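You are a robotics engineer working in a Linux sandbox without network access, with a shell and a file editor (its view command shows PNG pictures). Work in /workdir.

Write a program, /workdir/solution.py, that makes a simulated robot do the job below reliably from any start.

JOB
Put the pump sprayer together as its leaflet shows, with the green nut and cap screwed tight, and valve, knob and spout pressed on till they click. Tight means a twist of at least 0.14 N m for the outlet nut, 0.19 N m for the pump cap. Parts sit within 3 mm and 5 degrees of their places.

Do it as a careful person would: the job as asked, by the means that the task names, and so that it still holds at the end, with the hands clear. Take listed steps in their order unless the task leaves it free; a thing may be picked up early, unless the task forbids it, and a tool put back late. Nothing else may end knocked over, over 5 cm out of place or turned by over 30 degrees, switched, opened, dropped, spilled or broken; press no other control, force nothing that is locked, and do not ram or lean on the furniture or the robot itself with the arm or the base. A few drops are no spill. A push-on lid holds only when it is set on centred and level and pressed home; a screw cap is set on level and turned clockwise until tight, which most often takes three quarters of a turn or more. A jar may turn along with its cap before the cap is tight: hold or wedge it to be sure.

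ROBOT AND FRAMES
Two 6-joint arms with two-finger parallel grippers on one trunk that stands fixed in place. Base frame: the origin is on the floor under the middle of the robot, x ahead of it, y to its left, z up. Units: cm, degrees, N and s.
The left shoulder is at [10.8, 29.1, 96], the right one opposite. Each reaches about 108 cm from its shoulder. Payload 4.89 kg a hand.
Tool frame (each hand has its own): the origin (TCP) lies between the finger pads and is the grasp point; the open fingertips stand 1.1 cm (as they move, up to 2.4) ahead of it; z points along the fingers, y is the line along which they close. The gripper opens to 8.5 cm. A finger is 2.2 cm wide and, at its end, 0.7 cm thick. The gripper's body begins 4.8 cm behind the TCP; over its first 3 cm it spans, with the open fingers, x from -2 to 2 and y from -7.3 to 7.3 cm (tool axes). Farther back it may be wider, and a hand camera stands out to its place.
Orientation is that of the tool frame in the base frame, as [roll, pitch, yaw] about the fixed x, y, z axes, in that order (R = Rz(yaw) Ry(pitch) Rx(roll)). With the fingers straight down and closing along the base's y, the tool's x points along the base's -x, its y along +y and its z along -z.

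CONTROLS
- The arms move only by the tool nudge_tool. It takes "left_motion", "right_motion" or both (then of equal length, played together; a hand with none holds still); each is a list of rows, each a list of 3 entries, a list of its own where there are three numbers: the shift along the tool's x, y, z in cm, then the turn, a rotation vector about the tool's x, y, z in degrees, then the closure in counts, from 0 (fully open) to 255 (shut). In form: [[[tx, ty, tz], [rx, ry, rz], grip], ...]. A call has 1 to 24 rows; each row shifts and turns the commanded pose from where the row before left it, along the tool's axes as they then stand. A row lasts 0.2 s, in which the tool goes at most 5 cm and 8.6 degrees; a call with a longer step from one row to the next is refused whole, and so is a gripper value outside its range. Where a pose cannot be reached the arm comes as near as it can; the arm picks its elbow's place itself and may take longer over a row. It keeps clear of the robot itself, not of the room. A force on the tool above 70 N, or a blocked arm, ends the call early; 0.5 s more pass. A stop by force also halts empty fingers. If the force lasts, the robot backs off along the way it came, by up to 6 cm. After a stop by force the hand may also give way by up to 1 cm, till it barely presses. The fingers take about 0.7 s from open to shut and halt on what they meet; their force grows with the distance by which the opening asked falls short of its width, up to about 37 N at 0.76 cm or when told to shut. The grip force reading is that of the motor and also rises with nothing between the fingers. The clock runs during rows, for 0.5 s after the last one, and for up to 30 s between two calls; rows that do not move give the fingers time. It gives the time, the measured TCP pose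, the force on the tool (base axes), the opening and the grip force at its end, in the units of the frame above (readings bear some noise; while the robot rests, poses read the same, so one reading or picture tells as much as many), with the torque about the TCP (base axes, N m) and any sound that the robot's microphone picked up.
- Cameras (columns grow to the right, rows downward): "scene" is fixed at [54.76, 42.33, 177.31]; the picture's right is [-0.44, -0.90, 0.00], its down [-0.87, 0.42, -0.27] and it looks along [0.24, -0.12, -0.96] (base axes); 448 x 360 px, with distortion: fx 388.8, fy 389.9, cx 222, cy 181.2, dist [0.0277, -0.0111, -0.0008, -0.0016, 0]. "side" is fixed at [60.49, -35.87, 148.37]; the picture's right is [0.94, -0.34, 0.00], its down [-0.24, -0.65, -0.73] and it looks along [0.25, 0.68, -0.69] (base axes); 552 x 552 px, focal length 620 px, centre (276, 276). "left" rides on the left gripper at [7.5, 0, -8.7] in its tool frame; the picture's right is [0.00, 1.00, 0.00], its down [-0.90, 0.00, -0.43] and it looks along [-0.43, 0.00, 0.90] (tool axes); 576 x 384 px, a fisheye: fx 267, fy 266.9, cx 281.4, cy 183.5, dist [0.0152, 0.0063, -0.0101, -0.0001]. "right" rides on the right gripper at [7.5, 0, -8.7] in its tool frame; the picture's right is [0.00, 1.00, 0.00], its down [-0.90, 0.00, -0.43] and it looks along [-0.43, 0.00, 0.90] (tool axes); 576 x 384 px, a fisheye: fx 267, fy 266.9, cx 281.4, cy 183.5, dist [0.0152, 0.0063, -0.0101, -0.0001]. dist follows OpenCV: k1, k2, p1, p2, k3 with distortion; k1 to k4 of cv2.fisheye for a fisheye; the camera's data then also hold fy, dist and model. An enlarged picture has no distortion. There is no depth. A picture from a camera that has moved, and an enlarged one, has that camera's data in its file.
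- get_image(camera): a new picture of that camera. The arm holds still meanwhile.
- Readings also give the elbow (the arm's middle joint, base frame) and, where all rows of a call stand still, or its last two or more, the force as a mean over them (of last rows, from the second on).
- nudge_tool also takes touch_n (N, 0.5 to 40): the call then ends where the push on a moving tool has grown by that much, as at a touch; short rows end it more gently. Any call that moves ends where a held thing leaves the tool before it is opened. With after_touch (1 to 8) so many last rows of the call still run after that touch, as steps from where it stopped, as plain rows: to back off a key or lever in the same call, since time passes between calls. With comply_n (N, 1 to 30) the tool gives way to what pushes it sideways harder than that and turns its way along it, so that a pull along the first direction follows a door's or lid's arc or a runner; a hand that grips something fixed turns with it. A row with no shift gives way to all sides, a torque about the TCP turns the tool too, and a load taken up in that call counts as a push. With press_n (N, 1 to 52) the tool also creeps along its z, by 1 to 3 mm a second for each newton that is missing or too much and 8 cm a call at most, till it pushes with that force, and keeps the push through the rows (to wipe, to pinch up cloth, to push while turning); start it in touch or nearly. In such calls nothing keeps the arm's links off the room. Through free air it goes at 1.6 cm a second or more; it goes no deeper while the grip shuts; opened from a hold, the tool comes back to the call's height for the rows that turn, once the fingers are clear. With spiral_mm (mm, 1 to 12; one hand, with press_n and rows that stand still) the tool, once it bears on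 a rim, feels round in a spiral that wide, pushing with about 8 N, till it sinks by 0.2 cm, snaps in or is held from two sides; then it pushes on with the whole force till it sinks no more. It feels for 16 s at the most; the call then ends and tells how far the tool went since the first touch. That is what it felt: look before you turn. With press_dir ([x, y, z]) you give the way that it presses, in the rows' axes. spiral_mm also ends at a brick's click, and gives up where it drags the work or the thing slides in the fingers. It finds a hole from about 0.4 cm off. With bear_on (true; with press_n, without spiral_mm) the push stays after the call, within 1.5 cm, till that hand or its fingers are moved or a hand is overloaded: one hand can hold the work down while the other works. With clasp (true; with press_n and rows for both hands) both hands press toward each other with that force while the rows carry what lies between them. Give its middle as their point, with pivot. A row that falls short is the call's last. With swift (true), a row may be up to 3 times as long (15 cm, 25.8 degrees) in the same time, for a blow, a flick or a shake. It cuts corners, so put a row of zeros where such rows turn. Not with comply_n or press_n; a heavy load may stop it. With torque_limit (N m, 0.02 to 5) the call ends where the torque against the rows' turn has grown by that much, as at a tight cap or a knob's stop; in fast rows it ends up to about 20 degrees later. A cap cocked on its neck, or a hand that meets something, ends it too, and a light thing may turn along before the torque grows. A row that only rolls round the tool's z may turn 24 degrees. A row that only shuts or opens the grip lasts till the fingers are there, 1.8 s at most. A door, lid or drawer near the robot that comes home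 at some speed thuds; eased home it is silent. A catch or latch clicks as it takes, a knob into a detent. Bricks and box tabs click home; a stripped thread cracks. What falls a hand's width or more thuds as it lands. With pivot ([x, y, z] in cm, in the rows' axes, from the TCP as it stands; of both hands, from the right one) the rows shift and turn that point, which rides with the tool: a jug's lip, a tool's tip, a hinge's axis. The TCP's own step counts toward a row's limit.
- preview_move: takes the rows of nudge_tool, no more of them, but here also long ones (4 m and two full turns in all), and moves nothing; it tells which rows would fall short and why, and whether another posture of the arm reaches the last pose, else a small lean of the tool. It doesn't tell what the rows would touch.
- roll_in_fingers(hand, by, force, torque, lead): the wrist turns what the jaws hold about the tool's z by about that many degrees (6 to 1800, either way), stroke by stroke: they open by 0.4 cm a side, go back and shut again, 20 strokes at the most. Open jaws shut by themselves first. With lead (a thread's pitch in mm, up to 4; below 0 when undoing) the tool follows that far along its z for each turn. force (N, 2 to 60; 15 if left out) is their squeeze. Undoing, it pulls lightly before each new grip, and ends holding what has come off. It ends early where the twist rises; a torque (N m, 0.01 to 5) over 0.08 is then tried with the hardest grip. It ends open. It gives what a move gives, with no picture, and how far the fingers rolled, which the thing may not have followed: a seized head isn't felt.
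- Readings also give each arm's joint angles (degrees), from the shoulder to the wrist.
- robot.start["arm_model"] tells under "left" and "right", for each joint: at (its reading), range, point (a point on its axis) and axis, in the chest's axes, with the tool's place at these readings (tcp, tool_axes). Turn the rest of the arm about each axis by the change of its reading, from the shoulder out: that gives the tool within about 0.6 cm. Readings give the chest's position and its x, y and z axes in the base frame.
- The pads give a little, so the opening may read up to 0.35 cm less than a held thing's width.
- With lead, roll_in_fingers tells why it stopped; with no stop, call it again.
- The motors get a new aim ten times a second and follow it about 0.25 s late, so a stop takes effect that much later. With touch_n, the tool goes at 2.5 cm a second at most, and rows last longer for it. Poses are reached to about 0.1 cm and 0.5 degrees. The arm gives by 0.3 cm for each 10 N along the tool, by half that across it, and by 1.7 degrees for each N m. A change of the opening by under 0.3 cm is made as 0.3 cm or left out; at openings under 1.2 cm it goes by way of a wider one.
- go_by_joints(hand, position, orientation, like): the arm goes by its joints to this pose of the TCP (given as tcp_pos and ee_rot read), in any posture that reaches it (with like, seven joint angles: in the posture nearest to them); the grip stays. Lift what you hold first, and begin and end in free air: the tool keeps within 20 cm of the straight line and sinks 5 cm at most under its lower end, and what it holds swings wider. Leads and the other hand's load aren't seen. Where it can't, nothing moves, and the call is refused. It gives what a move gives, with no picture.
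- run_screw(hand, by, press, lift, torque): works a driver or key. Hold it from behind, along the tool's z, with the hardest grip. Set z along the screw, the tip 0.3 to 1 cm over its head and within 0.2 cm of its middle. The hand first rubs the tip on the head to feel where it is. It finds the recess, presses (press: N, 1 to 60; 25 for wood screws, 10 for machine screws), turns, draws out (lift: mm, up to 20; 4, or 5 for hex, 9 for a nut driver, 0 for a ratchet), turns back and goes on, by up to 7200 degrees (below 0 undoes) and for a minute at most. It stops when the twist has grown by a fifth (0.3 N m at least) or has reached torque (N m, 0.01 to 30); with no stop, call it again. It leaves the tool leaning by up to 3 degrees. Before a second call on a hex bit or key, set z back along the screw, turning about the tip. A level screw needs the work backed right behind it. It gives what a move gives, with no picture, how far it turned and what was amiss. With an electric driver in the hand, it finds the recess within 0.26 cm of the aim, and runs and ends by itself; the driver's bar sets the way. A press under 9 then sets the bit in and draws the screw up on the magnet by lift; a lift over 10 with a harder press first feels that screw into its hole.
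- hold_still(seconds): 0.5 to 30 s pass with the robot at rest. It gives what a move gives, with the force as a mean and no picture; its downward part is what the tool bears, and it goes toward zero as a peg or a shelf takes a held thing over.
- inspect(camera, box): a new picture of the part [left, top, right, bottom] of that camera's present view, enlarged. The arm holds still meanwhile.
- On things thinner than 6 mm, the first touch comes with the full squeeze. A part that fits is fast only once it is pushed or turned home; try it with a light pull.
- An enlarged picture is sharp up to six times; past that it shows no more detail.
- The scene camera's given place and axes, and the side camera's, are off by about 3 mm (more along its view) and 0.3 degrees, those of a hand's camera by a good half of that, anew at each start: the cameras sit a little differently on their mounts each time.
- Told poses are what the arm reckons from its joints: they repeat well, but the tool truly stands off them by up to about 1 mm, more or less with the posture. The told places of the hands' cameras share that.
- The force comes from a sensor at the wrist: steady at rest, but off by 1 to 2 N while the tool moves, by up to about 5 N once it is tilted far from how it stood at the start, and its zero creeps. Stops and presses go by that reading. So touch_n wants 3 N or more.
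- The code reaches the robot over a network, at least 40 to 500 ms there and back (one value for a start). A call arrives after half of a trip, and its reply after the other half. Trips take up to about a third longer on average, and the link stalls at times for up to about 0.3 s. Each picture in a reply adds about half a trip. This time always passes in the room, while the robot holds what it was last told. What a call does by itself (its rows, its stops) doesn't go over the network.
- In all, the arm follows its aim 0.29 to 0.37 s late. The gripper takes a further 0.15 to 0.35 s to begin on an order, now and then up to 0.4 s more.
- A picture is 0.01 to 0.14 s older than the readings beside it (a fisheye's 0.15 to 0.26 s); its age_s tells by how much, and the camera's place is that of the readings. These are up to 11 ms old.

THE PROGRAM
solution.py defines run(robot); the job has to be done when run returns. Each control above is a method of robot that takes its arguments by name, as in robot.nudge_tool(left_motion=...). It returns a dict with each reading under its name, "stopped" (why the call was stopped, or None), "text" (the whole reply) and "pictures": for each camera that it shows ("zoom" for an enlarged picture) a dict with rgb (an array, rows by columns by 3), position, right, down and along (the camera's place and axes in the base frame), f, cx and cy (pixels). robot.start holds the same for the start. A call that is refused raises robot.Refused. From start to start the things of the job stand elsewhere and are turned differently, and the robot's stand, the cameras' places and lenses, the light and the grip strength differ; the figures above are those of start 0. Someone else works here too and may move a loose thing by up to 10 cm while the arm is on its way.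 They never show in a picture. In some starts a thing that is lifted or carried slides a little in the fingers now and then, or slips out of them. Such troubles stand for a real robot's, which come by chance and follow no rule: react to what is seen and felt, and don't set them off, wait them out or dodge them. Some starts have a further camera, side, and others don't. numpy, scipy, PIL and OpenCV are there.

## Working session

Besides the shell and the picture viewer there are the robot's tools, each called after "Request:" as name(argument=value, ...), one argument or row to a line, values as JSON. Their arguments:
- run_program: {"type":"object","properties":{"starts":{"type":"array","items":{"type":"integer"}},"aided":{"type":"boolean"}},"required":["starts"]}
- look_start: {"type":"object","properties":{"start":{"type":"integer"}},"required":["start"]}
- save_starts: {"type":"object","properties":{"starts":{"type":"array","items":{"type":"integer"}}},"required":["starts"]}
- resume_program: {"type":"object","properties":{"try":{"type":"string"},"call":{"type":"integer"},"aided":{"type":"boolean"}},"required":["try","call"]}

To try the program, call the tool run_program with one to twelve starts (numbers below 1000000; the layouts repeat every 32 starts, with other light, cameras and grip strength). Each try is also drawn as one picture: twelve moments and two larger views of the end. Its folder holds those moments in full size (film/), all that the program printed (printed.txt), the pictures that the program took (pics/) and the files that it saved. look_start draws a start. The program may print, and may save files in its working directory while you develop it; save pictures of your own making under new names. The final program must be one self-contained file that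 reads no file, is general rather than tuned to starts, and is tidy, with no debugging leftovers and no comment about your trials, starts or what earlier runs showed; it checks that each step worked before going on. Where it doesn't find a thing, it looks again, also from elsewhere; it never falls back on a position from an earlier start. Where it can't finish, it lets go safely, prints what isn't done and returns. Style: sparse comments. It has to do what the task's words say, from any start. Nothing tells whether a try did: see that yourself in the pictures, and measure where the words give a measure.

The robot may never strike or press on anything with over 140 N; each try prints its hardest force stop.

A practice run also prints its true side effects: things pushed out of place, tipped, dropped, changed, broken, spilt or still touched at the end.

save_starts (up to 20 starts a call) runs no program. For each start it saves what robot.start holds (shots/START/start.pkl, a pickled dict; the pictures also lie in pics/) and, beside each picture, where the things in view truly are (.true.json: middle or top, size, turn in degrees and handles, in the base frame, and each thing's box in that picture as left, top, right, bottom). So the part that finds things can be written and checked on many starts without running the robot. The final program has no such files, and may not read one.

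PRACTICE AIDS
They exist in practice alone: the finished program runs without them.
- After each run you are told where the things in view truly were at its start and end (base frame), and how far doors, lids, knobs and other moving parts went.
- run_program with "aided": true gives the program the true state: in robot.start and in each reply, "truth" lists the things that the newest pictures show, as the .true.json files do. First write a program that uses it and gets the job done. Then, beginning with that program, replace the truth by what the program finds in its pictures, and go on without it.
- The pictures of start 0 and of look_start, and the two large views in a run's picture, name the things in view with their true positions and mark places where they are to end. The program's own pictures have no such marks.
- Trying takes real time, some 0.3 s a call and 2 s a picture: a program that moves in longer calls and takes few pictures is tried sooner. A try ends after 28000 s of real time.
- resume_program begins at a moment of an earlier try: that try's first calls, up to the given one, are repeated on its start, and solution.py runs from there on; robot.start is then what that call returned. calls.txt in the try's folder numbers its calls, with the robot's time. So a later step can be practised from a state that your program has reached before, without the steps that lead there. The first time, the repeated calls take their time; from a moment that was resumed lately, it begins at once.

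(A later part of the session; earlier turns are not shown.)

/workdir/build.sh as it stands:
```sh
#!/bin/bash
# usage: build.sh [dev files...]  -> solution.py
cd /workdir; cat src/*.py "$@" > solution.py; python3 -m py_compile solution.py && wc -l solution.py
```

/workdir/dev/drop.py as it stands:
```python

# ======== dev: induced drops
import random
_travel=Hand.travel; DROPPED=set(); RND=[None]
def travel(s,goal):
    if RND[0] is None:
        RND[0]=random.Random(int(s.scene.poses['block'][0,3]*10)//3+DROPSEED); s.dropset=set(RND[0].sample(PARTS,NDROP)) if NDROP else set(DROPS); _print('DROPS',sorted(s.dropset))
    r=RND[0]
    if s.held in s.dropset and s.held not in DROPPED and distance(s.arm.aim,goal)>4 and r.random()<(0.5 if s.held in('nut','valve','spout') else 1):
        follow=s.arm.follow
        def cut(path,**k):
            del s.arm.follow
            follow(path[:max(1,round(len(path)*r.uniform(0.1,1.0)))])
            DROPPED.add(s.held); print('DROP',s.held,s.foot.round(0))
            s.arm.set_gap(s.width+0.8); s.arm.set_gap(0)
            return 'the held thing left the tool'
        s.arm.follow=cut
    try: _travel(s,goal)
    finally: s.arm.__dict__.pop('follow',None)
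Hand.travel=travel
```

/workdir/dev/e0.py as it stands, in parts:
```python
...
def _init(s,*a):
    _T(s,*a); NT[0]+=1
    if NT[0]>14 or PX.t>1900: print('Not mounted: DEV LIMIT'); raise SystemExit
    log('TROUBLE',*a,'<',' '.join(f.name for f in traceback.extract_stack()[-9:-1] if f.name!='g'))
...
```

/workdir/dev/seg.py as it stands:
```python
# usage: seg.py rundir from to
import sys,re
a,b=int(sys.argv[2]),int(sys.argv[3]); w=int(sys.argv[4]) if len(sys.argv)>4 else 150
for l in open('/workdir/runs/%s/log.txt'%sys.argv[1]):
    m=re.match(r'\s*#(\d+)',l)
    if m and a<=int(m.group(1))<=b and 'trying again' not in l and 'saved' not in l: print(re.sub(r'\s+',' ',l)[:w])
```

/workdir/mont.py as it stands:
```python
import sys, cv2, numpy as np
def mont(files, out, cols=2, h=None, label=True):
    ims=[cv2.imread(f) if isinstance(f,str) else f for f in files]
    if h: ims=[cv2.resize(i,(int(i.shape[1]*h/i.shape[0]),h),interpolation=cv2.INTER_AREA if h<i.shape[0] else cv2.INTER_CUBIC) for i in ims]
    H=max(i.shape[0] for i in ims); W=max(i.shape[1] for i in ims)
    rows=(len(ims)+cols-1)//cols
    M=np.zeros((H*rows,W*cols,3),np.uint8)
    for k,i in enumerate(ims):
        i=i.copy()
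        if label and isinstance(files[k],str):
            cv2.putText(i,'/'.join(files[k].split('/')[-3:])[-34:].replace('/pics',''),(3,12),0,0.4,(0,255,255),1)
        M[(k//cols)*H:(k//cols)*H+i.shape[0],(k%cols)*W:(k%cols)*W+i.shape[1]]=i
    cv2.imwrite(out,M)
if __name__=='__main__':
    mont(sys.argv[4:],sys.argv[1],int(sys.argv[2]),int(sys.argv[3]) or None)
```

```bash
cd /workdir && cat src/09_steps.py; cat dev/hooks.py
```

```text
# ---------------------------------------------------------------- the steps

# Heights over the tank's foot of a part's foot: where it meets what takes it, where the
# hand lets it go, and where it ends.
Place = namedtuple('Place', 'axis mouth loose home')
PLACES = {
    'tube': Place(OUTLET, 12.0, 1.9, 1.2),
    'nut': Place(OUTLET, 13.0, 11.35, 10.72),
    'valve': Place(VALVE_BOSS, 12.0, 10.95, 10.8),
    'ring': Place(HOME, 13.0, 12.85, 10.4),
    'barrel': Place(HOME, 13.0, 4.8, 3.95),
    'plunger': Place(HOME, 13.9, 5.2, 4.8),
    'cap': Place(HOME, 18.5, 12.05, 11.25),
    'knob': Place(HOME, 18.5, 17.2, 17.1),
    'spout': Place(OUTLET @ turn(Z, 180), 14.7, 13.5, 13.4),
}
# The twists at which a part is snug and tight. To run it down, and to tighten it: the height
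# of the fingertips on it, and the push that keeps the tank from turning along.
Thread = namedtuple('Thread', 'pitch snug tight grasps pushes')
THREADS = {'nut': Thread(0.32, 0.11, 0.14, (2.5, 2.5), (22, 28)),
           'cap': Thread(0.35, 0.125, 0.19, (2.5, 1.75), (12, 16))}
# the opening of the fingertips that press on a part's top; they spare the spout's button
PRESS_GAPS = {'valve': 0.0, 'knob': 0.0, 'spout': 1.3}


def on_tank(name, height):
    return PLACES[name].axis @ shift(0, 0, height)


class Job(Bench):
    """Mounts one part after another."""

    def mount(self, name):
        scene, arm, place = self.scene, self.hand.arm, PLACES[name]
        arm.clicked, self.hand.misses = False, []
        for attempt in range(9):
            try:
                if name not in scene.riders('tank') and not self.fell_in(name):
                    self.bring(name)
                if name in THREADS:
                    self.screw(name)
                elif name in PRESS_GAPS and not arm.clicked:
                    self.push_home(name)
                return self.verify(name, place.home, is_fast=name in THREADS or arm.clicked)
            except (Trouble, self.robot.Refused) as trouble:
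                if attempt == 8:
                    raise
                print(f'{name}: {trouble}; trying again')
                self.free_hand()

    def fell_in(self, name):
        """Whether a part that was lost over the tank has come down in its place."""
        scene, place = self.scene, PLACES[name]
        if name in scene.poses or norm((scene.last_seen[name] - scene.poses['tank'][:3, 3])[:2]) > 9:
            return False
        try:
            self.verify(name, place.loose if name in THREADS else place.home)
        except Trouble:
            return False
        return True

    def bring(self, name):
        """Sets a part in its place, and presses it on if it is one that clicks."""
        hand, arm, place = self.hand, self.hand.arm, PLACES[name]
        goals = Goals('tank', on_tank(name, place.loose)[None], np.zeros(1))
        self.fetch(name, goals)
        arm.clicked = False
        self.insert(goals, place.mouth - place.loose)
        if name == 'spout':
            self.aim_nozzle()
        for force in (14, 21, 27):
            if name in PRESS_GAPS and not arm.clicked:
                arm.press(force)
        arm.ease()
        hand.let_go()
        self.scene.seat(name, 'tank', on_tank(name, place.loose if name in THREADS else place.home))

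    def aim_nozzle(self):
        hand, scene = self.hand, self.scene
        for _ in range(3):
            scene.put('spout', hand.arm.pose @ hand.hold)
            view = hand.view_of('spout', 'tank')
            if not hand.see_hold(view, (0, -5, 5, -10, 10, -16, 16)) or not self.sight('tank', view):
                return
            error = rotation_between(scene.poses['spout'], scene.poses['tank'] @ PLACES['spout'].axis)[2]
            if abs(error) < 1.2:
                return
            hand.check(hand.arm.slide(turn(Z, error, hand.foot) @ hand.arm.aim))

    def stroke(self, name, tips, gap, opening):
        """The start and length of the longest free turn about a part, fingertips at that height."""
        hand = self.hand
        point = (self.scene.poses['tank'] @ on_tank(name, tips + fingertip(gap)))[:3, 3]
        tools = np.array([hand.arm.rolled(frame(point, -Z, X), roll) for roll in range(-150, 151, 5)])
        shut, opened = (hand.room(tools, width, (name,)) > 0 for width in (gap, opening))
        effort = hand.effort(tools)
        strokes = [(j - i - effort[i], i, j) for i, j in itertools.combinations(np.flatnonzero(opened), 2)
                   if shut[i:j].all()]
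        if not strokes:
            raise Trouble(f'there is no room for the fingers at the {name}')
        _, i, j = max(strokes)
        return tools[i], 5 * (j - i)

    def come_over(self, name, tips, gap, opening):
        """Brings the hand 2 cm over the start of a stroke; gives that start and the length."""
        hand, scene = self.hand, self.scene
        hand.arm.set_gap(opening)
        for _ in range(5):
            tank = scene.poses['tank']
            tool, span = self.stroke(name, tips, gap, opening)
            hand.travel(shift(0, 0, 2) @ tool)
            if not self.sight('tank'):
                self.find('tank')
            elif near(scene.poses['tank'], tank, 0.8, 8):
                tool = scene.poses['tank'] @ inv(tank) @ tool
                hand.check(hand.arm.slide(shift(0, 0, 2) @ tool))
                return tool, span
        raise Trouble('the tank cannot be made out')

    def screw(self, name):
        """Runs a part down its thread stroke by stroke, and tightens it."""
        hand, arm, thread = self.hand, self.hand.arm, THREADS[name]
        width, is_snug, more = MOUNTING_GRIPS[name][0].width, False, 0
        for _ in range(20):
            foot = self.scene.seats[name][1][2, 3]
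            tool, span = self.come_over(name, foot + thread.grasps[is_snug], width, width + 0.7)
            hand.check(arm.slide(tool, 0.45, touch_n=5))
            zero = arm.read('torque')[2]
            arm.set_gap(0)
            if abs(arm.gap - width + 0.1) > 0.5:
                hand.let_go(width)
                self.verify(name, foot)
                continue
            height = arm.pose[2, 3]
            if is_snug:
                went, torque = self.tighten(thread, min(span, 40), zero, thread.pushes[1] + more)
            else:
                went, torque = self.run_down(thread, span, zero)
            has_slid = arm.pose[2, 3] < height - 0.3
            arm.ease()
            arm.set_gap(width + 0.7)
            hand.check(arm.lift(2))
            foot = max(PLACES[name].home, foot - thread.pitch * went / 360)
            self.scene.seat(name, 'tank', on_tank(name, foot))
            if torque > (1.15 if more else 1.35) * thread.tight:
                return
            if is_snug and torque > thread.snug:
                more = np.clip(more + (-2.5 if has_slid else 4), -4, 16)
            is_snug = int(torque >= thread.snug)
        raise Trouble(f'the {name} does not get tight')

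    def run_down(self, thread, span, zero):
        arm, went = self.hand.arm, 0
        arm.press(thread.pushes[0])
        while went < span - 4:
            limit = max(0.03, thread.snug - arm.read('torque')[2] + zero)
            step, stopped = arm.wind(min(33, span - went), thread.pushes[0], torque_limit=limit)
            went += step
            if stopped or arm.read('torque')[2] - zero > thread.snug - 0.02:
                return went, thread.snug
        return went, 0.0

    def tighten(self, thread, span, zero, push):
        """Turns by small steps till the twist is ample or rises no more; gives turn and twist."""
        arm, torques = self.hand.arm, [0.0, 0.0]
        arm.press(push)
        while 5 * (len(torques) - 1) <= span and torques[-1] < thread.tight + 0.1:
            arm.wind(5, push)
            torques.append(arm.read('torque')[2] - zero)
            if 1.35 * thread.tight < max(torques) < max(torques[:-2]) + 0.015:
                break
        return 5 * (len(torques) - 2), max(torques)

    def push_home(self, name):
        """Presses on a part's top with the fingertips till it clicks."""
        arm, gap = self.hand.arm, PRESS_GAPS[name]
        top = PLACES[name].loose + SHAPES[name].corners[:, 2].max()
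        self.come_over(name, top + 0.3, gap, gap)
        arm.lift(-3.2, 0.45, touch_n=4)
        for force in (25, 35, 45):
            if not arm.clicked:
                arm.press(force)
        arm.ease()
        self.hand.check(arm.lift(STAND_OFF))
        if not arm.clicked:
            self.verify(name, PLACES[name].loose)
            raise Trouble(f'the {name} does not click')

    def verify(self, name, height, is_fast=False):
        """Makes sure that a part is seen in its place; one that isn't, and isn't fast, counts as lost."""
        hand, scene = self.hand, self.scene
        scene.seat(name, 'tank', on_tank(name, height))
        play = 0.2 if name == 'ring' else 0.04
        for roll in (None, 0, -100, 100):
            if roll is not None:
                hand.travel(hand.viewpoint(scene.middle(name) * [1, 1, 0] + (TABLE_Z + 15) * Z, 11, roll))
            view = hand.view_of('tank', name)
            if not self.sight('tank', view):
                self.find('tank')
                continue
            view.things, seat = scene.around(name), scene.poses[name]
            fit = best_of(refine([view], SHAPES[name], seat @ turn(Z, yaw), (play, play, 0.2, 1, 1, 5), reach=0.2 + play)
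                          for yaw in ((0, -6, 6) if name == 'spout' else (0,)))
            if fit.score > 0.3 and near(fit.pose, seat, 0.26 + play, 5):
                return
        if not is_fast:
            scene.lose(name, scene.middle(name))
        raise Trouble(f'the {name} is not seen in its place')

    def stand_clear(self):
        if self.hand:
            self.free_hand()
            self.hand.travel(self.hand.arm.tuck())


def run(robot):
    job, left = Job(robot), list(PARTS)
    try:
        job.prepare()
        while left:
            job.mount(left[0])
            print(f'The {left.pop(0)} is in place.')
    except (Trouble, Lost, robot.Refused) as trouble:
        print(f'Not mounted: {", ".join(left)}. The reason: {trouble}.')
    try:
        job.stand_clear()
    except (Trouble, Lost, robot.Refused) as trouble:
        print(f'The hand may not be clear: {trouble}.')

# ======== dev hooks
import pickle, base64, os, traceback, time
np.set_printoptions(precision=2,suppress=True,linewidth=170)
_print=print
LOGF=[None]; SAID=[]
def wr(*a):
    if LOGF[0] is None: LOGF[0]=open('log.txt','w')
    _print(*a,file=LOGF[0],flush=True)
def log(*a): wr('#%d t%.0f'%(PX.n,PX.t),*a)
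def print(*a,**k):
    log('PRINT',*a)
    if 'is in place' not in str(a[0]) and (len(SAID)<10 or 'Not mounted' in str(a[0])): SAID.append(1); _print('#%d'%PX.n,*a,**k)
class Proxy:
    def __init__(s,rb,n=0): s.rb=rb; s.n=n; s.start=rb.start; s.Refused=rb.Refused; s.truth={}; s.t=0; s.note(rb.start)
    def note(s,r):
        for t in r.get('truth',[]) or []:
            k=t['name'].split()[-1]; o=s.truth.get(k)
            s.truth[k]=dict(t,n=s.n)
    def __getattr__(s,k):
        f=getattr(s.rb,k)
        def g(**kw):
            r=f(**kw); s.n+=1; s.t=r.get('t',s.t); s.note(r)
            extra=[l for l in r.get('text','').split('\n') if l.split(':')[0] not in r and not l.startswith(('left_','right_','chest'))] if k not in('inspect','get_image') else []
            if r.get('stopped') or extra or r.get('heard'): wr('   #%d t%.0f %s: %s %s %s'%(s.n,s.t,k,(r.get('stopped') or '').split('; the commanded')[0].replace('the force on the tool changed by as much as was asked','touch').replace('stopped in ',''),r.get('heard') or '',' '.join(extra)[:260]))
            return r
        return g
PX=None; SHOT=[0]; JOB=[None]
def tr(name):
    t=PX.truth.get(name)
    return '' if not t else 'truth@%d %s tilt %s yaw %s'%(t['n'],t['centre'],t.get('tilt'),t.get('yaw'))
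def draw(view, items, scale=1):
    im=np.clip(view.rgb[...,::-1],0,255).astype(np.uint8).copy()
    for shape,pose in items:
        if pose is None: continue
        for p in outline(view,shape,pose,160).pixels:
            cv2.circle(im,(int(p[0]*16),int(p[1]*16)),9,(255,0,255),-1,cv2.LINE_AA,4)
    return im
def flat(s): return dict(s.__dict__,members=[(flat(m),a) for m,a in s.members])
def shape_name(shape): return next((k for k,v in SHAPES.items() if v is shape or shape.members and v is shape.members[0][0]),'work')
def dump(view,shape,f,g,args,kind='fit',axes=np.eye(3)):
    name=shape_name(shape)
    SHOT[0]+=1; tag='v%04d_%02d_%s'%(PX.n,SHOT[0]%100,name)
    cv2.imwrite(tag+'.jpg',draw(view,[(shape,f.pose)]),[cv2.IMWRITE_JPEG_QUALITY,80])
    pickle.dump((dict(view.__dict__,cache={},rgb=cv2.imencode('.jpg',np.clip(view.rgb,0,255).astype(np.uint8),[cv2.IMWRITE_JPEG_QUALITY,97])[1],robot=flat(view.robot),things=flat(view.things)),name,flat(shape),*args,f.pose),open(tag+'.pkl','wb'))
    if f.pose is not None: log('  '+kind,tag,'%.2f'%f.score,'d',(apply(f.pose,shape.middle)-apply(g,shape.middle))@axes,'r',(g[:3,:3]@rotation_between(g,f.pose)@axes).round(1))
    else: log('  '+kind,tag,'none')
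_locate,_refine=locate,refine
QUIET=[0]; DEPTH=[0]
def locate(view,shape,guesses,spread,slack,axes=np.eye(3),keep_height=True):
    DEPTH[0]+=1
    try: f=_locate(view,shape,guesses,spread,slack,axes,keep_height)
    finally: DEPTH[0]-=1
    if view.size[0]<700 and not QUIET[0]:
        dump(view,shape,f,guesses[len(guesses)//2] if len(guesses)>10 else guesses[0],(guesses,spread,slack,axes,keep_height),'fit',axes)
    return f
_free=locate_freely
def locate_freely(view,shape,guesses,spread):
    QUIET[0]+=1; DEPTH[0]+=1; t=time.process_time()
    try: f=_free(view,shape,guesses,spread)
    finally: QUIET[0]-=1; DEPTH[0]-=1
    if not QUIET[0]: dump(view,shape,f,guesses[0],(guesses[:1],spread,0,0,0),'FREE %.0fs'%(time.process_time()-t))
    return f
def refine(views,shape,guess,slack,*a,**k):
    f=_refine(views,shape,guess,slack,*a,**k)
    if not DEPTH[0]: dump(views[0],shape,f,guess,([guess],0,slack,np.eye(3),True),'VERIFY')
    return f
def save_state(tag,job):
    h=job.hand
    st=dict(n=PX.n,scene=dict(job.scene.__dict__),white=job.overhead.white,side=h.arm.side,cam=(h.camera.white,h.camera.mount),tag=tag,
            held=(h.held,h.hold,h.width),arms=[(a.aim,a.closure,a.first_heading,a.clicked) for a in job.arms],
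            start={k:v for k,v in PX.start.items() if k in('arm_model','chest position')},
            lens={k:(p['f'],p['cx'],p['cy'],p['rgb'].shape) for k,p in PX.start['pictures'].items()})
    pickle.dump(st,open('state_%s.pkl'%tag,'wb')); log('saved',tag)
def load_state(robot,blob,cls):
    global PX
    st=pickle.loads(base64.b64decode(blob))
    PX=Proxy(robot,st['n']); s=dict(robot.start); s.update(st['start'])
    if 'left_tcp_pos' not in s: s.update(robot.hold_still(seconds=0.5)); PX.n+=1
    s['pictures']={k:dict(f=f,cx=cx,cy=cy,rgb=np.zeros(sh,np.uint8)) for k,(f,cx,cy,sh) in st['lens'].items()}
    PX.start=s; job=cls(PX)
    for a,v in zip(job.arms,st['arms']): a.aim,a.closure,a.first_heading,a.clicked=v
    job.scene.__dict__.update(st['scene'])
    job.overhead.white=st['white']
    job.hand=h=Hand(PX,job.arms[st['side']=='right'],job.scene); h.camera.white,h.camera.mount=st['cam']; h.held,h.hold,h.width=st['held']
    job.tag=st['tag']
    return job
```

```bash
cd /workdir && cp -r src tmp/src_034 && printf '\nDROPSEED=1; NDROP=2; DROPS=[]\n' > tmp/dropcfg.py && sed -i 's/NT\[0\]>14 or PX.t>1900/NT[0]>20 or PX.t>2600/' dev/e0.py && ./build.sh dev/hooks.py dev/e0.py tmp/dropcfg.py dev/drop.py
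```

```text
2168 solution.py
```

Request:
run_program(
  starts=[1,5,9,11],
  aided=true,
)

```text
start 1: the program ran to its end; ended at 244 s after 141 calls; force stops 0; side effects: none; picture: runs/035_start1/film.png
truly, at the start (base frame, cm): sprayer tank middle [81.9, 31.2, 78.5], turned -176.0 degrees; suction tube middle [72.3, 44.9, 79.1], turned -64.0 degrees; sealing ring middle [61.2, 9.1, 72.4], turned 44.0 degrees; pump barrel middle [78.8, 53.6, 76.9], turned -47.0 degrees; pump plunger middle [78.2, 47.7, 80.0], turned -64.0 degrees; outlet nut middle [79.4, -2.3, 73.4], turned -157.0 degrees; safety valve middle [57.7, 35.9, 73.2], turned 19.0 degrees; pump cap middle [83.7, 19.4, 73.5], turned 163.0 degrees; pump knob middle [59.6, 18.4, 73.5], turned -111.0 degrees; spray spout middle [66.6, -1.2, 72.9], turned -151.0 degrees; spout rest middle [67.2, 19.3, 73.2], turned -90.0 degrees
truly, at the end (base frame, cm): sprayer tank middle [81.9, 31.2, 78.5], turned -176.0 degrees; suction tube middle [72.2, 44.8, 79.1], turned -65.0 degrees; sealing ring middle [61.2, 9.1, 72.4], turned 44.0 degrees; pump barrel middle [78.8, 53.6, 76.9], turned -47.0 degrees; pump plunger middle [73.5, 9.0, 72.9], turned 169.0 degrees; outlet nut middle [79.4, -2.3, 73.4], turned -157.0 degrees; safety valve middle [57.7, 35.9, 73.2], turned 19.0 degrees; pump cap middle [83.7, 19.4, 73.5], turned 163.0 degrees; pump knob middle [59.6, 18.4, 73.5], turned -111.0 degrees; spray spout middle [66.6, -1.2, 72.9], turned -151.0 degrees
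DROPS ['cap', 'tube']
#34 DROP tube [72. 45. 84.]
#37 tube: the tube left the fingers; trying again
#40 FIND tube
#59 FIND tube
#74 STUDY tube
#77 MAKE ROOM tube plunger cpu 7
#77 STUDY plunger
#96 MAKE ROOM tube None cpu 4
#96 tube: there is no room to take the tube; trying again
#99 STUDY tube
#138 Not mounted: tube, nut, valve, ring, barrel, plunger, cap, knob, spout. The reason: there is no room to take the tube.
real cpu 95

start 5: the program ran to its end; ended at 977 s after 525 calls; force stops 0; side effects: none; picture: runs/035_start5/film.png
truly, at the start (base frame, cm): sprayer tank middle [75.5, 26.1, 78.5], turned -98.0 degrees; suction tube middle [62.7, 44.1, 79.1], turned -84.0 degrees; sealing ring middle [58.9, 31.6, 72.4], turned -27.0 degrees; pump barrel middle [65.2, 53.1, 76.9], turned -10.0 degrees; pump plunger middle [69.1, 44.8, 80.0], turned -84.0 degrees; outlet nut middle [80.0, 10.2, 73.4], turned 107.0 degrees; safety valve middle [52.3, 14.4, 73.2], turned -162.0 degrees; pump cap middle [54.1, 43.3, 73.5], turned 162.0 degrees; pump knob middle [87.0, 51.0, 73.5], turned -125.0 degrees; spray spout middle [63.2, -0.1, 72.9], turned -92.0 degrees; spout rest middle [62.2, 19.3, 73.2], turned -90.0 degrees; parts block middle [68.9, 44.8, 75.7], turned -84.0 degrees
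truly, at the end (base frame, cm): sprayer tank middle [75.1, 26.0, 78.5], turned -118.0 degrees; suction tube middle [78.6, 32.6, 79.1], turned -110.0 degrees; sealing ring middle [76.5, 28.7, 82.8], turned -47.0 degrees; pump barrel middle [76.5, 28.6, 80.9], turned -75.0 degrees; pump plunger middle [76.5, 28.6, 83.6], turned -122.0 degrees; outlet nut middle [78.7, 32.7, 84.7], turned 131.0 degrees; safety valve middle [72.5, 30.8, 84.4], turned -11.0 degrees; pump cap middle [76.5, 28.6, 84.8], turned 153.0 degrees; pump knob middle [76.5, 28.6, 90.6], turned -168.0 degrees; spray spout middle [79.3, 33.9, 87.4], turned -118.0 degrees
DROPS ['spout', 'valve']
#162 tighten 40 28 0.01 -> 10 0.26
#179 DROP valve [55. 11. 75.]
#182 valve: the valve left the fingers; trying again
#185 FIND valve
#433 tighten 25 16 0.03 -> 15 0.30
real cpu 82

start 9: the program ran to its end; ended at 599 s after 274 calls; force stops 0; side effects: none; picture: runs/035_start9/film.png
truly, at the start (base frame, cm): sprayer tank middle [80.4, 34.0, 78.5], turned -41.0 degrees; suction tube middle [63.0, 51.3, 79.1], turned -73.0 degrees; sealing ring middle [88.7, 4.7, 72.4], turned -7.0 degrees; pump barrel middle [87.5, 54.3, 76.9], turned -110.0 degrees; pump plunger middle [69.2, 53.3, 80.0], turned -73.0 degrees; outlet nut middle [66.6, 16.1, 73.4], turned 39.0 degrees; safety valve middle [59.6, 26.7, 73.2], turned -89.0 degrees; pump cap middle [72.6, 5.3, 73.5], turned 100.0 degrees; pump knob middle [78.6, 17.6, 73.5], turned 165.0 degrees; spray spout middle [56.7, 35.0, 72.9], turned -61.0 degrees; parts block middle [69.0, 53.2, 75.7], turned -73.0 degrees; spout rest middle [67.2, 24.3, 73.2], turned -90.0 degrees
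truly, at the end (base frame, cm): sprayer tank middle [80.8, 34.6, 78.5], turned -36.0 degrees; suction tube middle [74.6, 39.1, 79.1], turned -143.0 degrees; sealing ring middle [78.5, 36.5, 82.8], turned -26.0 degrees; pump barrel middle [82.6, 59.4, 73.8], turned -134.0 degrees; pump plunger middle [69.2, 53.3, 80.0], turned -73.0 degrees; outlet nut middle [74.7, 39.1, 84.7], turned 74.0 degrees; safety valve middle [75.7, 32.7, 84.4], turned -128.0 degrees; pump cap middle [72.6, 5.3, 73.5], turned 100.0 degrees; pump knob middle [78.6, 17.6, 73.5], turned 165.0 degrees; spray spout middle [56.7, 35.0, 72.9], turned -61.0 degrees
DROPS ['barrel', 'valve']
#148 tighten 40 28 0.00 -> 15 0.31
#221 DROP barrel [88. 54. 78.]
#224 barrel: the barrel left the fingers; trying again
#227 FIND barrel
#229 STUDY barrel
#232 MAKE ROOM barrel None cpu 5
#232 barrel: there is no room to take the barrel; trying again
#235 STUDY barrel
#238 MAKE ROOM barrel None cpu 6
#238 barrel: there is no room to take the barrel; trying again
#271 Not mounted: barrel, plunger, cap, knob, spout. The reason: there is no room to take the barrel.
real cpu 120

start 11: the program ran to its end; ended at 1006 s after 535 calls; force stops 0; side effects: none; picture: runs/035_start11/film.png
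truly, at the start (base frame, cm): sprayer tank middle [75.7, 40.5, 78.5], turned -35.0 degrees; suction tube middle [65.3, 56.4, 79.1], turned -93.0 degrees; sealing ring middle [58.7, 20.7, 72.4], turned 12.0 degrees; pump barrel middle [89.1, 55.3, 76.9], turned -58.0 degrees; pump plunger middle [71.8, 56.1, 80.0], turned -93.0 degrees; outlet nut middle [79.6, 8.1, 73.4], turned -46.0 degrees; safety valve middle [75.5, 19.7, 73.2], turned 36.0 degrees; pump cap middle [87.9, 16.2, 73.5], turned -59.0 degrees; pump knob middle [82.0, 25.4, 73.5], turned 125.0 degrees; spray spout middle [61.8, 37.7, 72.9], turned -99.0 degrees; carton leaflet middle [73.1, -40.8, 85.3], turned 90.0 degrees; parts block middle [71.6, 56.1, 75.7], turned -93.0 degrees; spout rest middle [67.2, 29.3, 73.2], turned -90.0 degrees
truly, at the end (base frame, cm): sprayer tank middle [73.1, 40.7, 78.5], turned -83.0 degrees; suction tube middle [72.2, 48.3, 79.1], turned 171.0 degrees; sealing ring middle [72.8, 43.8, 82.8], turned -1.0 degrees; pump barrel middle [72.8, 43.8, 80.9], turned -94.0 degrees; pump plunger middle [72.7, 43.8, 83.6], turned -151.0 degrees; outlet nut middle [72.1, 48.2, 84.7], turned -110.0 degrees; safety valve middle [68.2, 43.1, 84.4], turned 176.0 degrees; pump cap middle [72.7, 43.7, 84.9], turned -56.0 degrees; pump knob middle [72.7, 43.8, 90.6], turned 143.0 degrees; spray spout middle [62.5, 31.0, 73.9], turned 138.0 degrees
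DROPS ['nut', 'ring']
#72 DROP nut [61. 10. 85.]
#75 nut: the nut left the fingers; trying again
#78 FIND nut
#167 tighten 40 28 0.00 -> 25 0.25
#226 ring: the ring was missed; trying again
#229 STUDY ring
#241 DROP ring [63. 21. 88.]
#244 ring: the ring left the fingers; trying again
#247 FIND ring
#249 STUDY ring
#531 Not mounted: spout. The reason: the spout is not to be found.
real cpu 218
```

```bash
cd /workdir; grep -l "left the tool" runs/0[23]*/log.txt | head -40; grep -H "left the tool\|slid in" runs/03[0-4]*/log.txt | cut -c1-200; echo; python3 dev/seg.py 035_start11 440 535 190 | head -120
```

```text
runs/030_start4/log.txt
runs/035_start11/log.txt
runs/030_start4/log.txt:   #216 t365 nudge_tool: row 12 (right hand): the held thing left the tool thud 

#440 t714 fit v0440_78_tank 0.71 d [ 0. -0.01 0. ] r [ 0. 0. -0.3] 
#444 t722 press 16 [-4.5 0.3 15.8] tips 13.05 
#445 t723 wind 4 F [-1. -0. 14.] T 0.22 tips 13.09 gap 5.2 
#446 t724 wind 5 F [-2. -1. 15.] T 0.22 tips 13.07 gap 5.2 
#447 t725 wind 5 F [-0. 0. 16.] T 0.28 tips 13.06 gap 5.2 
#448 t726 wind 5 F [-1. -1. 15.] T 0.25 tips 13.05 gap 5.2 
#449 t727 wind 5 F [-1. 0. 15.] T 0.28 tips 13.00 gap 5.2 
#449 t727 PRINT tighten 30 16 0.01 -> 25 0.27 
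#454 t733 fit v0454_79_tank 0.51 d [-0.2 -0.16 0. ] r [ 0. 0. -5.3] 
#454 t733 fit v0454_80_tank 0.66 d [ 1.66 -5.73 0. ] r [ 0. -0. 162.8] 
#454 t733 VERIFY v0454_81_cap 0.80 d [0.01 0. 0.01] r [-0.1 -0.1 -0.1] 
#454 t733 done cap cpu 21 truth@454 [72.7, 43.7, 84.9] tilt 0 yaw -56.0 truth@454 [73.1, 40.7, 78.5] tilt 0 yaw -83.0 
#454 t733 PRINT The cap is in place. 
#454 t733 plan knob 0.79 mount tilt 0 roll 78 cpu 0.1 
#458 t744 fit v0458_82_knob 0.90 d [ 0.16 0.01 -0.06] r [ 0.2 0. -0. ] 
#458 t744 take knob [81.99 25.56 73.44] tilt 0 truth@458 [82.0, 25.4, 73.5] tilt 0 yaw 125.0 
#462 t751 took knob 4.12 4.18 34.4 [-0.8 0. -0.2] 
#465 t755 fit v0465_83_knob 0.92 d [-0.17 0.06 -0.01] r [-0. -0.7 0. ] 
#465 t755 fit v0465_84_tank 0.74 d [0.01 0.01 0. ] r [ 0. 0. -0.] 
#468 t760 lower from [-0.04 0.05 18.93] truth@468 [72.7, 43.8, 92.5] tilt 1 yaw 143.0 
 #469 t762 nudge_tool: row 5 (left hand): touch 
#469 t762 lowered to [-0.01 0.09 17.16] [-0.4 0.2 2.5] 
#470 t764 press 14 [-1.3 -0.3 13.2] tips 18.31 
 #471 t766 nudge_tool: snap 
#471 t766 press 21 [-1.9 -0.9 20.9] tips 18.18 
#476 t771 fit v0476_85_tank 0.67 d [-0.03 0.06 -0. ] r [-0. 0. 0.5] 
#476 t771 VERIFY v0476_86_knob 1.00 d [ 0.03 0. -0.12] r [-0.2 0.3 -1. ] 
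#476 t771 done knob cpu 2 truth@476 [72.7, 43.8, 90.6] tilt 0 yaw 143.0 truth@476 [73.1, 40.7, 78.5] tilt 0 yaw -83.0 
#476 t771 PRINT The knob is in place. 
#476 t771 plan spout 6.46 up tilt 46 roll 18 cpu 7.9 
#480 t788 fit v0480_87_spout 0.88 d [ 0.1 -0.1 -0.02] r [ 0.2 0. -0.3] 
#480 t788 take spout [61.91 37.74 72.83] tilt 90 truth@480 [61.8, 37.7, 72.9] tilt 90 yaw -99.0 
#484 t794 took spout 2.08 2.08 34.9 [-1.5 -0.3 0.8] 
 #485 t796 nudge_tool: row 5 (left hand): the held thing left the tool 
#486 t797 TROUBLE the spout left the fingers < bring fetch set_down insert hover travel travel check 
#486 t797 free_hand None 
#489 t801 PRINT FIND spout 
#491 t802 SEARCH 15.2s v0491_88_spout 0.33 d [0. 0. 0.] r [0. 0. 0.] 
#494 t821 SEARCH 28.5s v0494_89_spout 0.44 d [0. 0. 0.] r [0. 0. 0.] 
#504 t854 SEARCH 23.4s v0504_90_spout 0.39 d [0. 0. 0.] r [0. 0. 0.] 
#507 t885 SEARCH 19.8s v0507_91_spout 0.51 d [0. 0. 0.] r [0. 0. 0.] 
#510 t909 SEARCH 0.0s v0510_92_spout none 
#513 t914 SEARCH 14.9s v0513_93_spout 0.26 d [0. 0. 0.] r [0. 0. 0.] 
#516 t933 SEARCH 28.1s v0516_94_spout 0.52 d [0. 0. 0.] r [0. 0. 0.] 
#519 t966 SEARCH 0.0s v0519_95_spout none 
#522 t970 SEARCH 13.4s v0522_96_spout 0.47 d [0. 0. 0.] r [0. 0. 0.] 
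#525 t988 SEARCH 0.0s v0525_97_spout none 
#528 t992 SEARCH 0.0s v0528_98_spout none 
#531 t997 SEARCH 0.0s v0531_99_spout none 
#531 t997 PRINT Not mounted: spout. The reason: the spout is not to be found. 
#531 t997 free_hand None 
```

```bash
cd /workdir && R=runs/035_start11; python3 mont.py tmp/m.png 3 430 $R/v0480_87_spout.jpg $R/v0491_88_spout.jpg $R/v0494_89_spout.jpg $R/v0507_91_spout.jpg $R/v0516_94_spout.jpg $R/v0522_96_spout.jpg; grep -n "truth" $R/log.txt | tail -3; ls $R | tail -30
```

```text
271:#468 t760 lower from [-0.04  0.05 18.93] truth@468 [72.7, 43.8, 92.5] tilt 1 yaw 143.0
279:#476 t771 done knob cpu 2 truth@476 [72.7, 43.8, 90.6] tilt 0 yaw 143.0 truth@476 [73.1, 40.7, 78.5] tilt 0 yaw -83.0
284:#480 t788 take spout [61.91 37.74 72.83] tilt 90 truth@480 [61.8, 37.7, 72.9] tilt 90 yaw -99.0
v0476_85_tank.jpg
v0476_85_tank.pkl
v0476_86_knob.jpg
v0476_86_knob.pkl
v0480_87_spout.jpg
v0480_87_spout.pkl
v0491_88_spout.jpg
v0491_88_spout.pkl
v0494_89_spout.jpg
v0494_89_spout.pkl
v0504_90_spout.jpg
v0504_90_spout.pkl
v0507_91_spout.jpg
v0507_91_spout.pkl
v0510_92_spout.jpg
v0510_92_spout.pkl
v0513_93_spout.jpg
v0513_93_spout.pkl
v0516_94_spout.jpg
v0516_94_spout.pkl
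v0519_95_spout.jpg
v0519_95_spout.pkl
v0522_96_spout.jpg
v0522_96_spout.pkl
v0525_97_spout.jpg
v0525_97_spout.pkl
v0528_98_spout.jpg
v0528_98_spout.pkl
v0531_99_spout.jpg
v0531_99_spout.pkl
```

View /workdir/tmp/m.png

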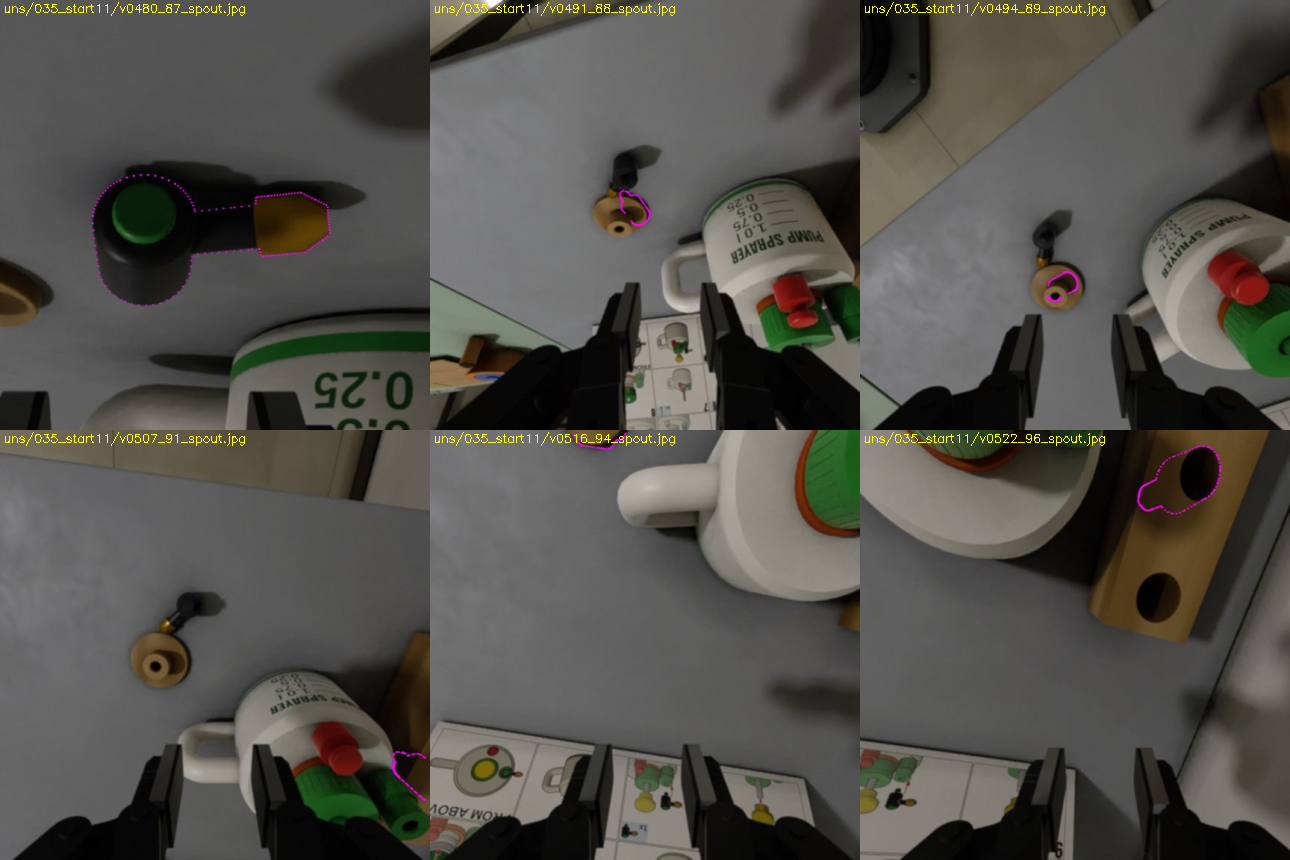

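```bash
cd /workdir && ls runs/035_start9/v02[23]*.jpg runs/035_start1/v00[3-7]*.jpg; python3 dev/seg.py 035_start9 214 240 170 | head -50;  python3 dev/seg.py 035_start1 30 78 170 | head -50
```

```text
runs/035_start1/v0042_07_tube.jpg
runs/035_start1/v0045_08_tube.jpg
runs/035_start1/v0055_09_tube.jpg
runs/035_start1/v0059_10_tube.jpg
runs/035_start1/v0059_11_tube.jpg
runs/035_start1/v0059_12_tube.jpg
runs/035_start1/v0061_13_tube.jpg
runs/035_start1/v0064_14_tube.jpg
runs/035_start1/v0074_15_tube.jpg
runs/035_start1/v0077_16_tube.jpg
runs/035_start1/v0077_17_tube.jpg
runs/035_start1/v0077_18_tube.jpg
runs/035_start9/v0229_36_barrel.jpg
runs/035_start9/v0232_37_barrel.jpg
runs/035_start9/v0238_38_barrel.jpg
#216 t421 fit v0216_35_barrel 0.70 d [ 0.09 -0.02 0. ] r [ 0.1 -0.1 0. ] 
#216 t421 take barrel [87.5 54.24 76.95] tilt 0 truth@216 [87.5, 54.3, 76.9] tilt 0 yaw -110.0 
#220 t430 took barrel 4.05 4.08 2.0 [-0.5 0.6 0.3] 
#221 t431 PRINT DROP barrel [88. 54. 78.] 
#224 t436 TROUBLE the barrel left the fingers < mount bring insert hover travel travel check 
#224 t436 free_hand None 
#227 t441 PRINT FIND barrel 
#229 t442 SEARCH 4.3s v0229_36_barrel 0.62 d [0. 0. 0.] r [0. 0. 0.] 
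#229 t442 found [98.62 46.23 73.8 ] [-0.02 1. 0.06] truth@229 [82.6, 59.4, 73.8] tilt 87 yaw -134.0 cpu 4.4 
#229 t442 plan barrel inf cpu 2.0 
#229 t442 PRINT STUDY barrel 
#232 t454 fit v0232_37_barrel 0.69 d [0.09 0.1 0. ] r [ 0. 0. -0.4] 
#232 t454 plan barrel inf cpu 1.9 
#232 t454 plan barrel inf cpu 1.8 
#232 t454 plan barrel inf cpu 1.9 
#232 t454 plan barrel inf cpu 1.7 
#232 t454 PRINT MAKE ROOM barrel None cpu 5 
#232 t454 TROUBLE there is no room to take the barrel < <module> run run mount bring fetch pick_up 
#232 t454 free_hand None 
#235 t466 plan barrel inf cpu 1.9 
#235 t466 PRINT STUDY barrel 
#238 t472 fit v0238_38_barrel 0.69 d [-0.13 -0.3 -0. ] r [-0. -0. 0.5] 
#238 t472 plan barrel inf cpu 2.0 
#238 t472 plan barrel inf cpu 1.9 
#238 t472 plan barrel inf cpu 1.9 
#238 t472 plan barrel inf cpu 1.9 
#238 t472 PRINT MAKE ROOM barrel None cpu 6 
#238 t472 TROUBLE there is no room to take the barrel < <module> run run mount bring fetch pick_up 
#238 t472 free_hand None 
#33 t61 took tube 1.68 1.7 38.1 [ 0. 0.4 -0.3] 
#34 t62 PRINT DROP tube [72. 45. 84.] 
 #35 t64 nudge_tool: thud 
#37 t66 TROUBLE the tube left the fingers < mount bring insert hover travel travel check 
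#37 t66 free_hand None 
#40 t70 PRINT FIND tube 
#42 t71 SEARCH 1.2s v0042_07_tube 0.35 d [0. 0. 0.] r [0. 0. 0.] 
#45 t76 SEARCH 1.3s v0045_08_tube 0.50 d [0. 0. 0.] r [0. 0. 0.] 
#55 t81 SEARCH 1.3s v0055_09_tube 0.78 d [0. 0. 0.] r [0. 0. 0.] 
#55 t81 found [72.57 44.87 84.84] [-0.47 -0.14 0.87] truth@55 [72.2, 44.8, 79.1] tilt 0 yaw -65.0 cpu 4.3 
#55 t81 plan tube 3.25 mount tilt 35 roll -3 cpu 0.7 
#59 t89 fit v0059_10_tube 0.23 d [-2.75 -0.73 -0. ] r [ 0. -0. 1.4] 
#59 t89 fit v0059_11_tube 0.23 d [-4.47 -1.26 -0. ] r [ -0. 0. 179.2] 
#59 t89 SEARCH 1.3s v0059_12_tube 0.47 d [0. 0. 0.] r [0. 0. 0.] 
#59 t89 PRINT FIND tube 
#61 t92 SEARCH 1.4s v0061_13_tube 0.39 d [0. 0. 0.] r [0. 0. 0.] 
#64 t96 SEARCH 1.4s v0064_14_tube 0.42 d [0. 0. 0.] r [0. 0. 0.] 
#74 t101 SEARCH 1.4s v0074_15_tube 0.78 d [0. 0. 0.] r [0. 0. 0.] 
#74 t101 found [72.58 44.86 84.83] [-0.47 -0.14 0.87] truth@74 [72.2, 44.8, 79.1] tilt 0 yaw -65.0 cpu 4.8 
#74 t101 plan tube 3.77 mount tilt 34 roll -28 cpu 0.8 
#74 t101 PRINT STUDY tube 
#77 t109 fit v0077_16_tube 0.24 d [ 0.79 -0.4 -0. ] r [ 0. -0. 5.3] 
#77 t109 fit v0077_17_tube 0.24 d [ 0.79 -0.4 -0. ] r [ 0. 0. -174.8] 
#77 t109 SEARCH 1.2s v0077_18_tube 0.58 d [0. 0. 0.] r [0. 0. 0.] 
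#77 t109 plan tube inf cpu 1.8 
#77 t109 plan tube inf cpu 1.7 
#77 t109 plan plunger 9.2 lie tilt 40 roll -118 cpu 1.5 
#77 t109 plan tube inf cpu 1.7 
#77 t109 plan tube inf cpu 1.8 
#77 t109 PRINT MAKE ROOM tube plunger cpu 7 
#77 t109 plan plunger 9.2 lie tilt 40 roll -118 cpu 1.4 
#77 t109 PRINT STUDY plunger 
```

```bash
cd /workdir && python3 mont.py tmp/m.png 3 430 runs/035_start9/v0229_36_barrel.jpg runs/035_start9/v0232_37_barrel.jpg runs/035_start9/film/$(ls runs/035_start9/film | tail -3 | head -1) runs/035_start1/v0042_07_tube.jpg runs/035_start1/v0045_08_tube.jpg runs/035_start1/v0077_18_tube.jpg; ls runs/035_start9/film
```

```text
00_0s.png
01_41s.png
02_64s.png
03_92s.png
04_121s.png
05_153s.png
06_194s.png
07_252s.png
08_316s.png
09_392s.png
10_489s.png
11_599s.png
```

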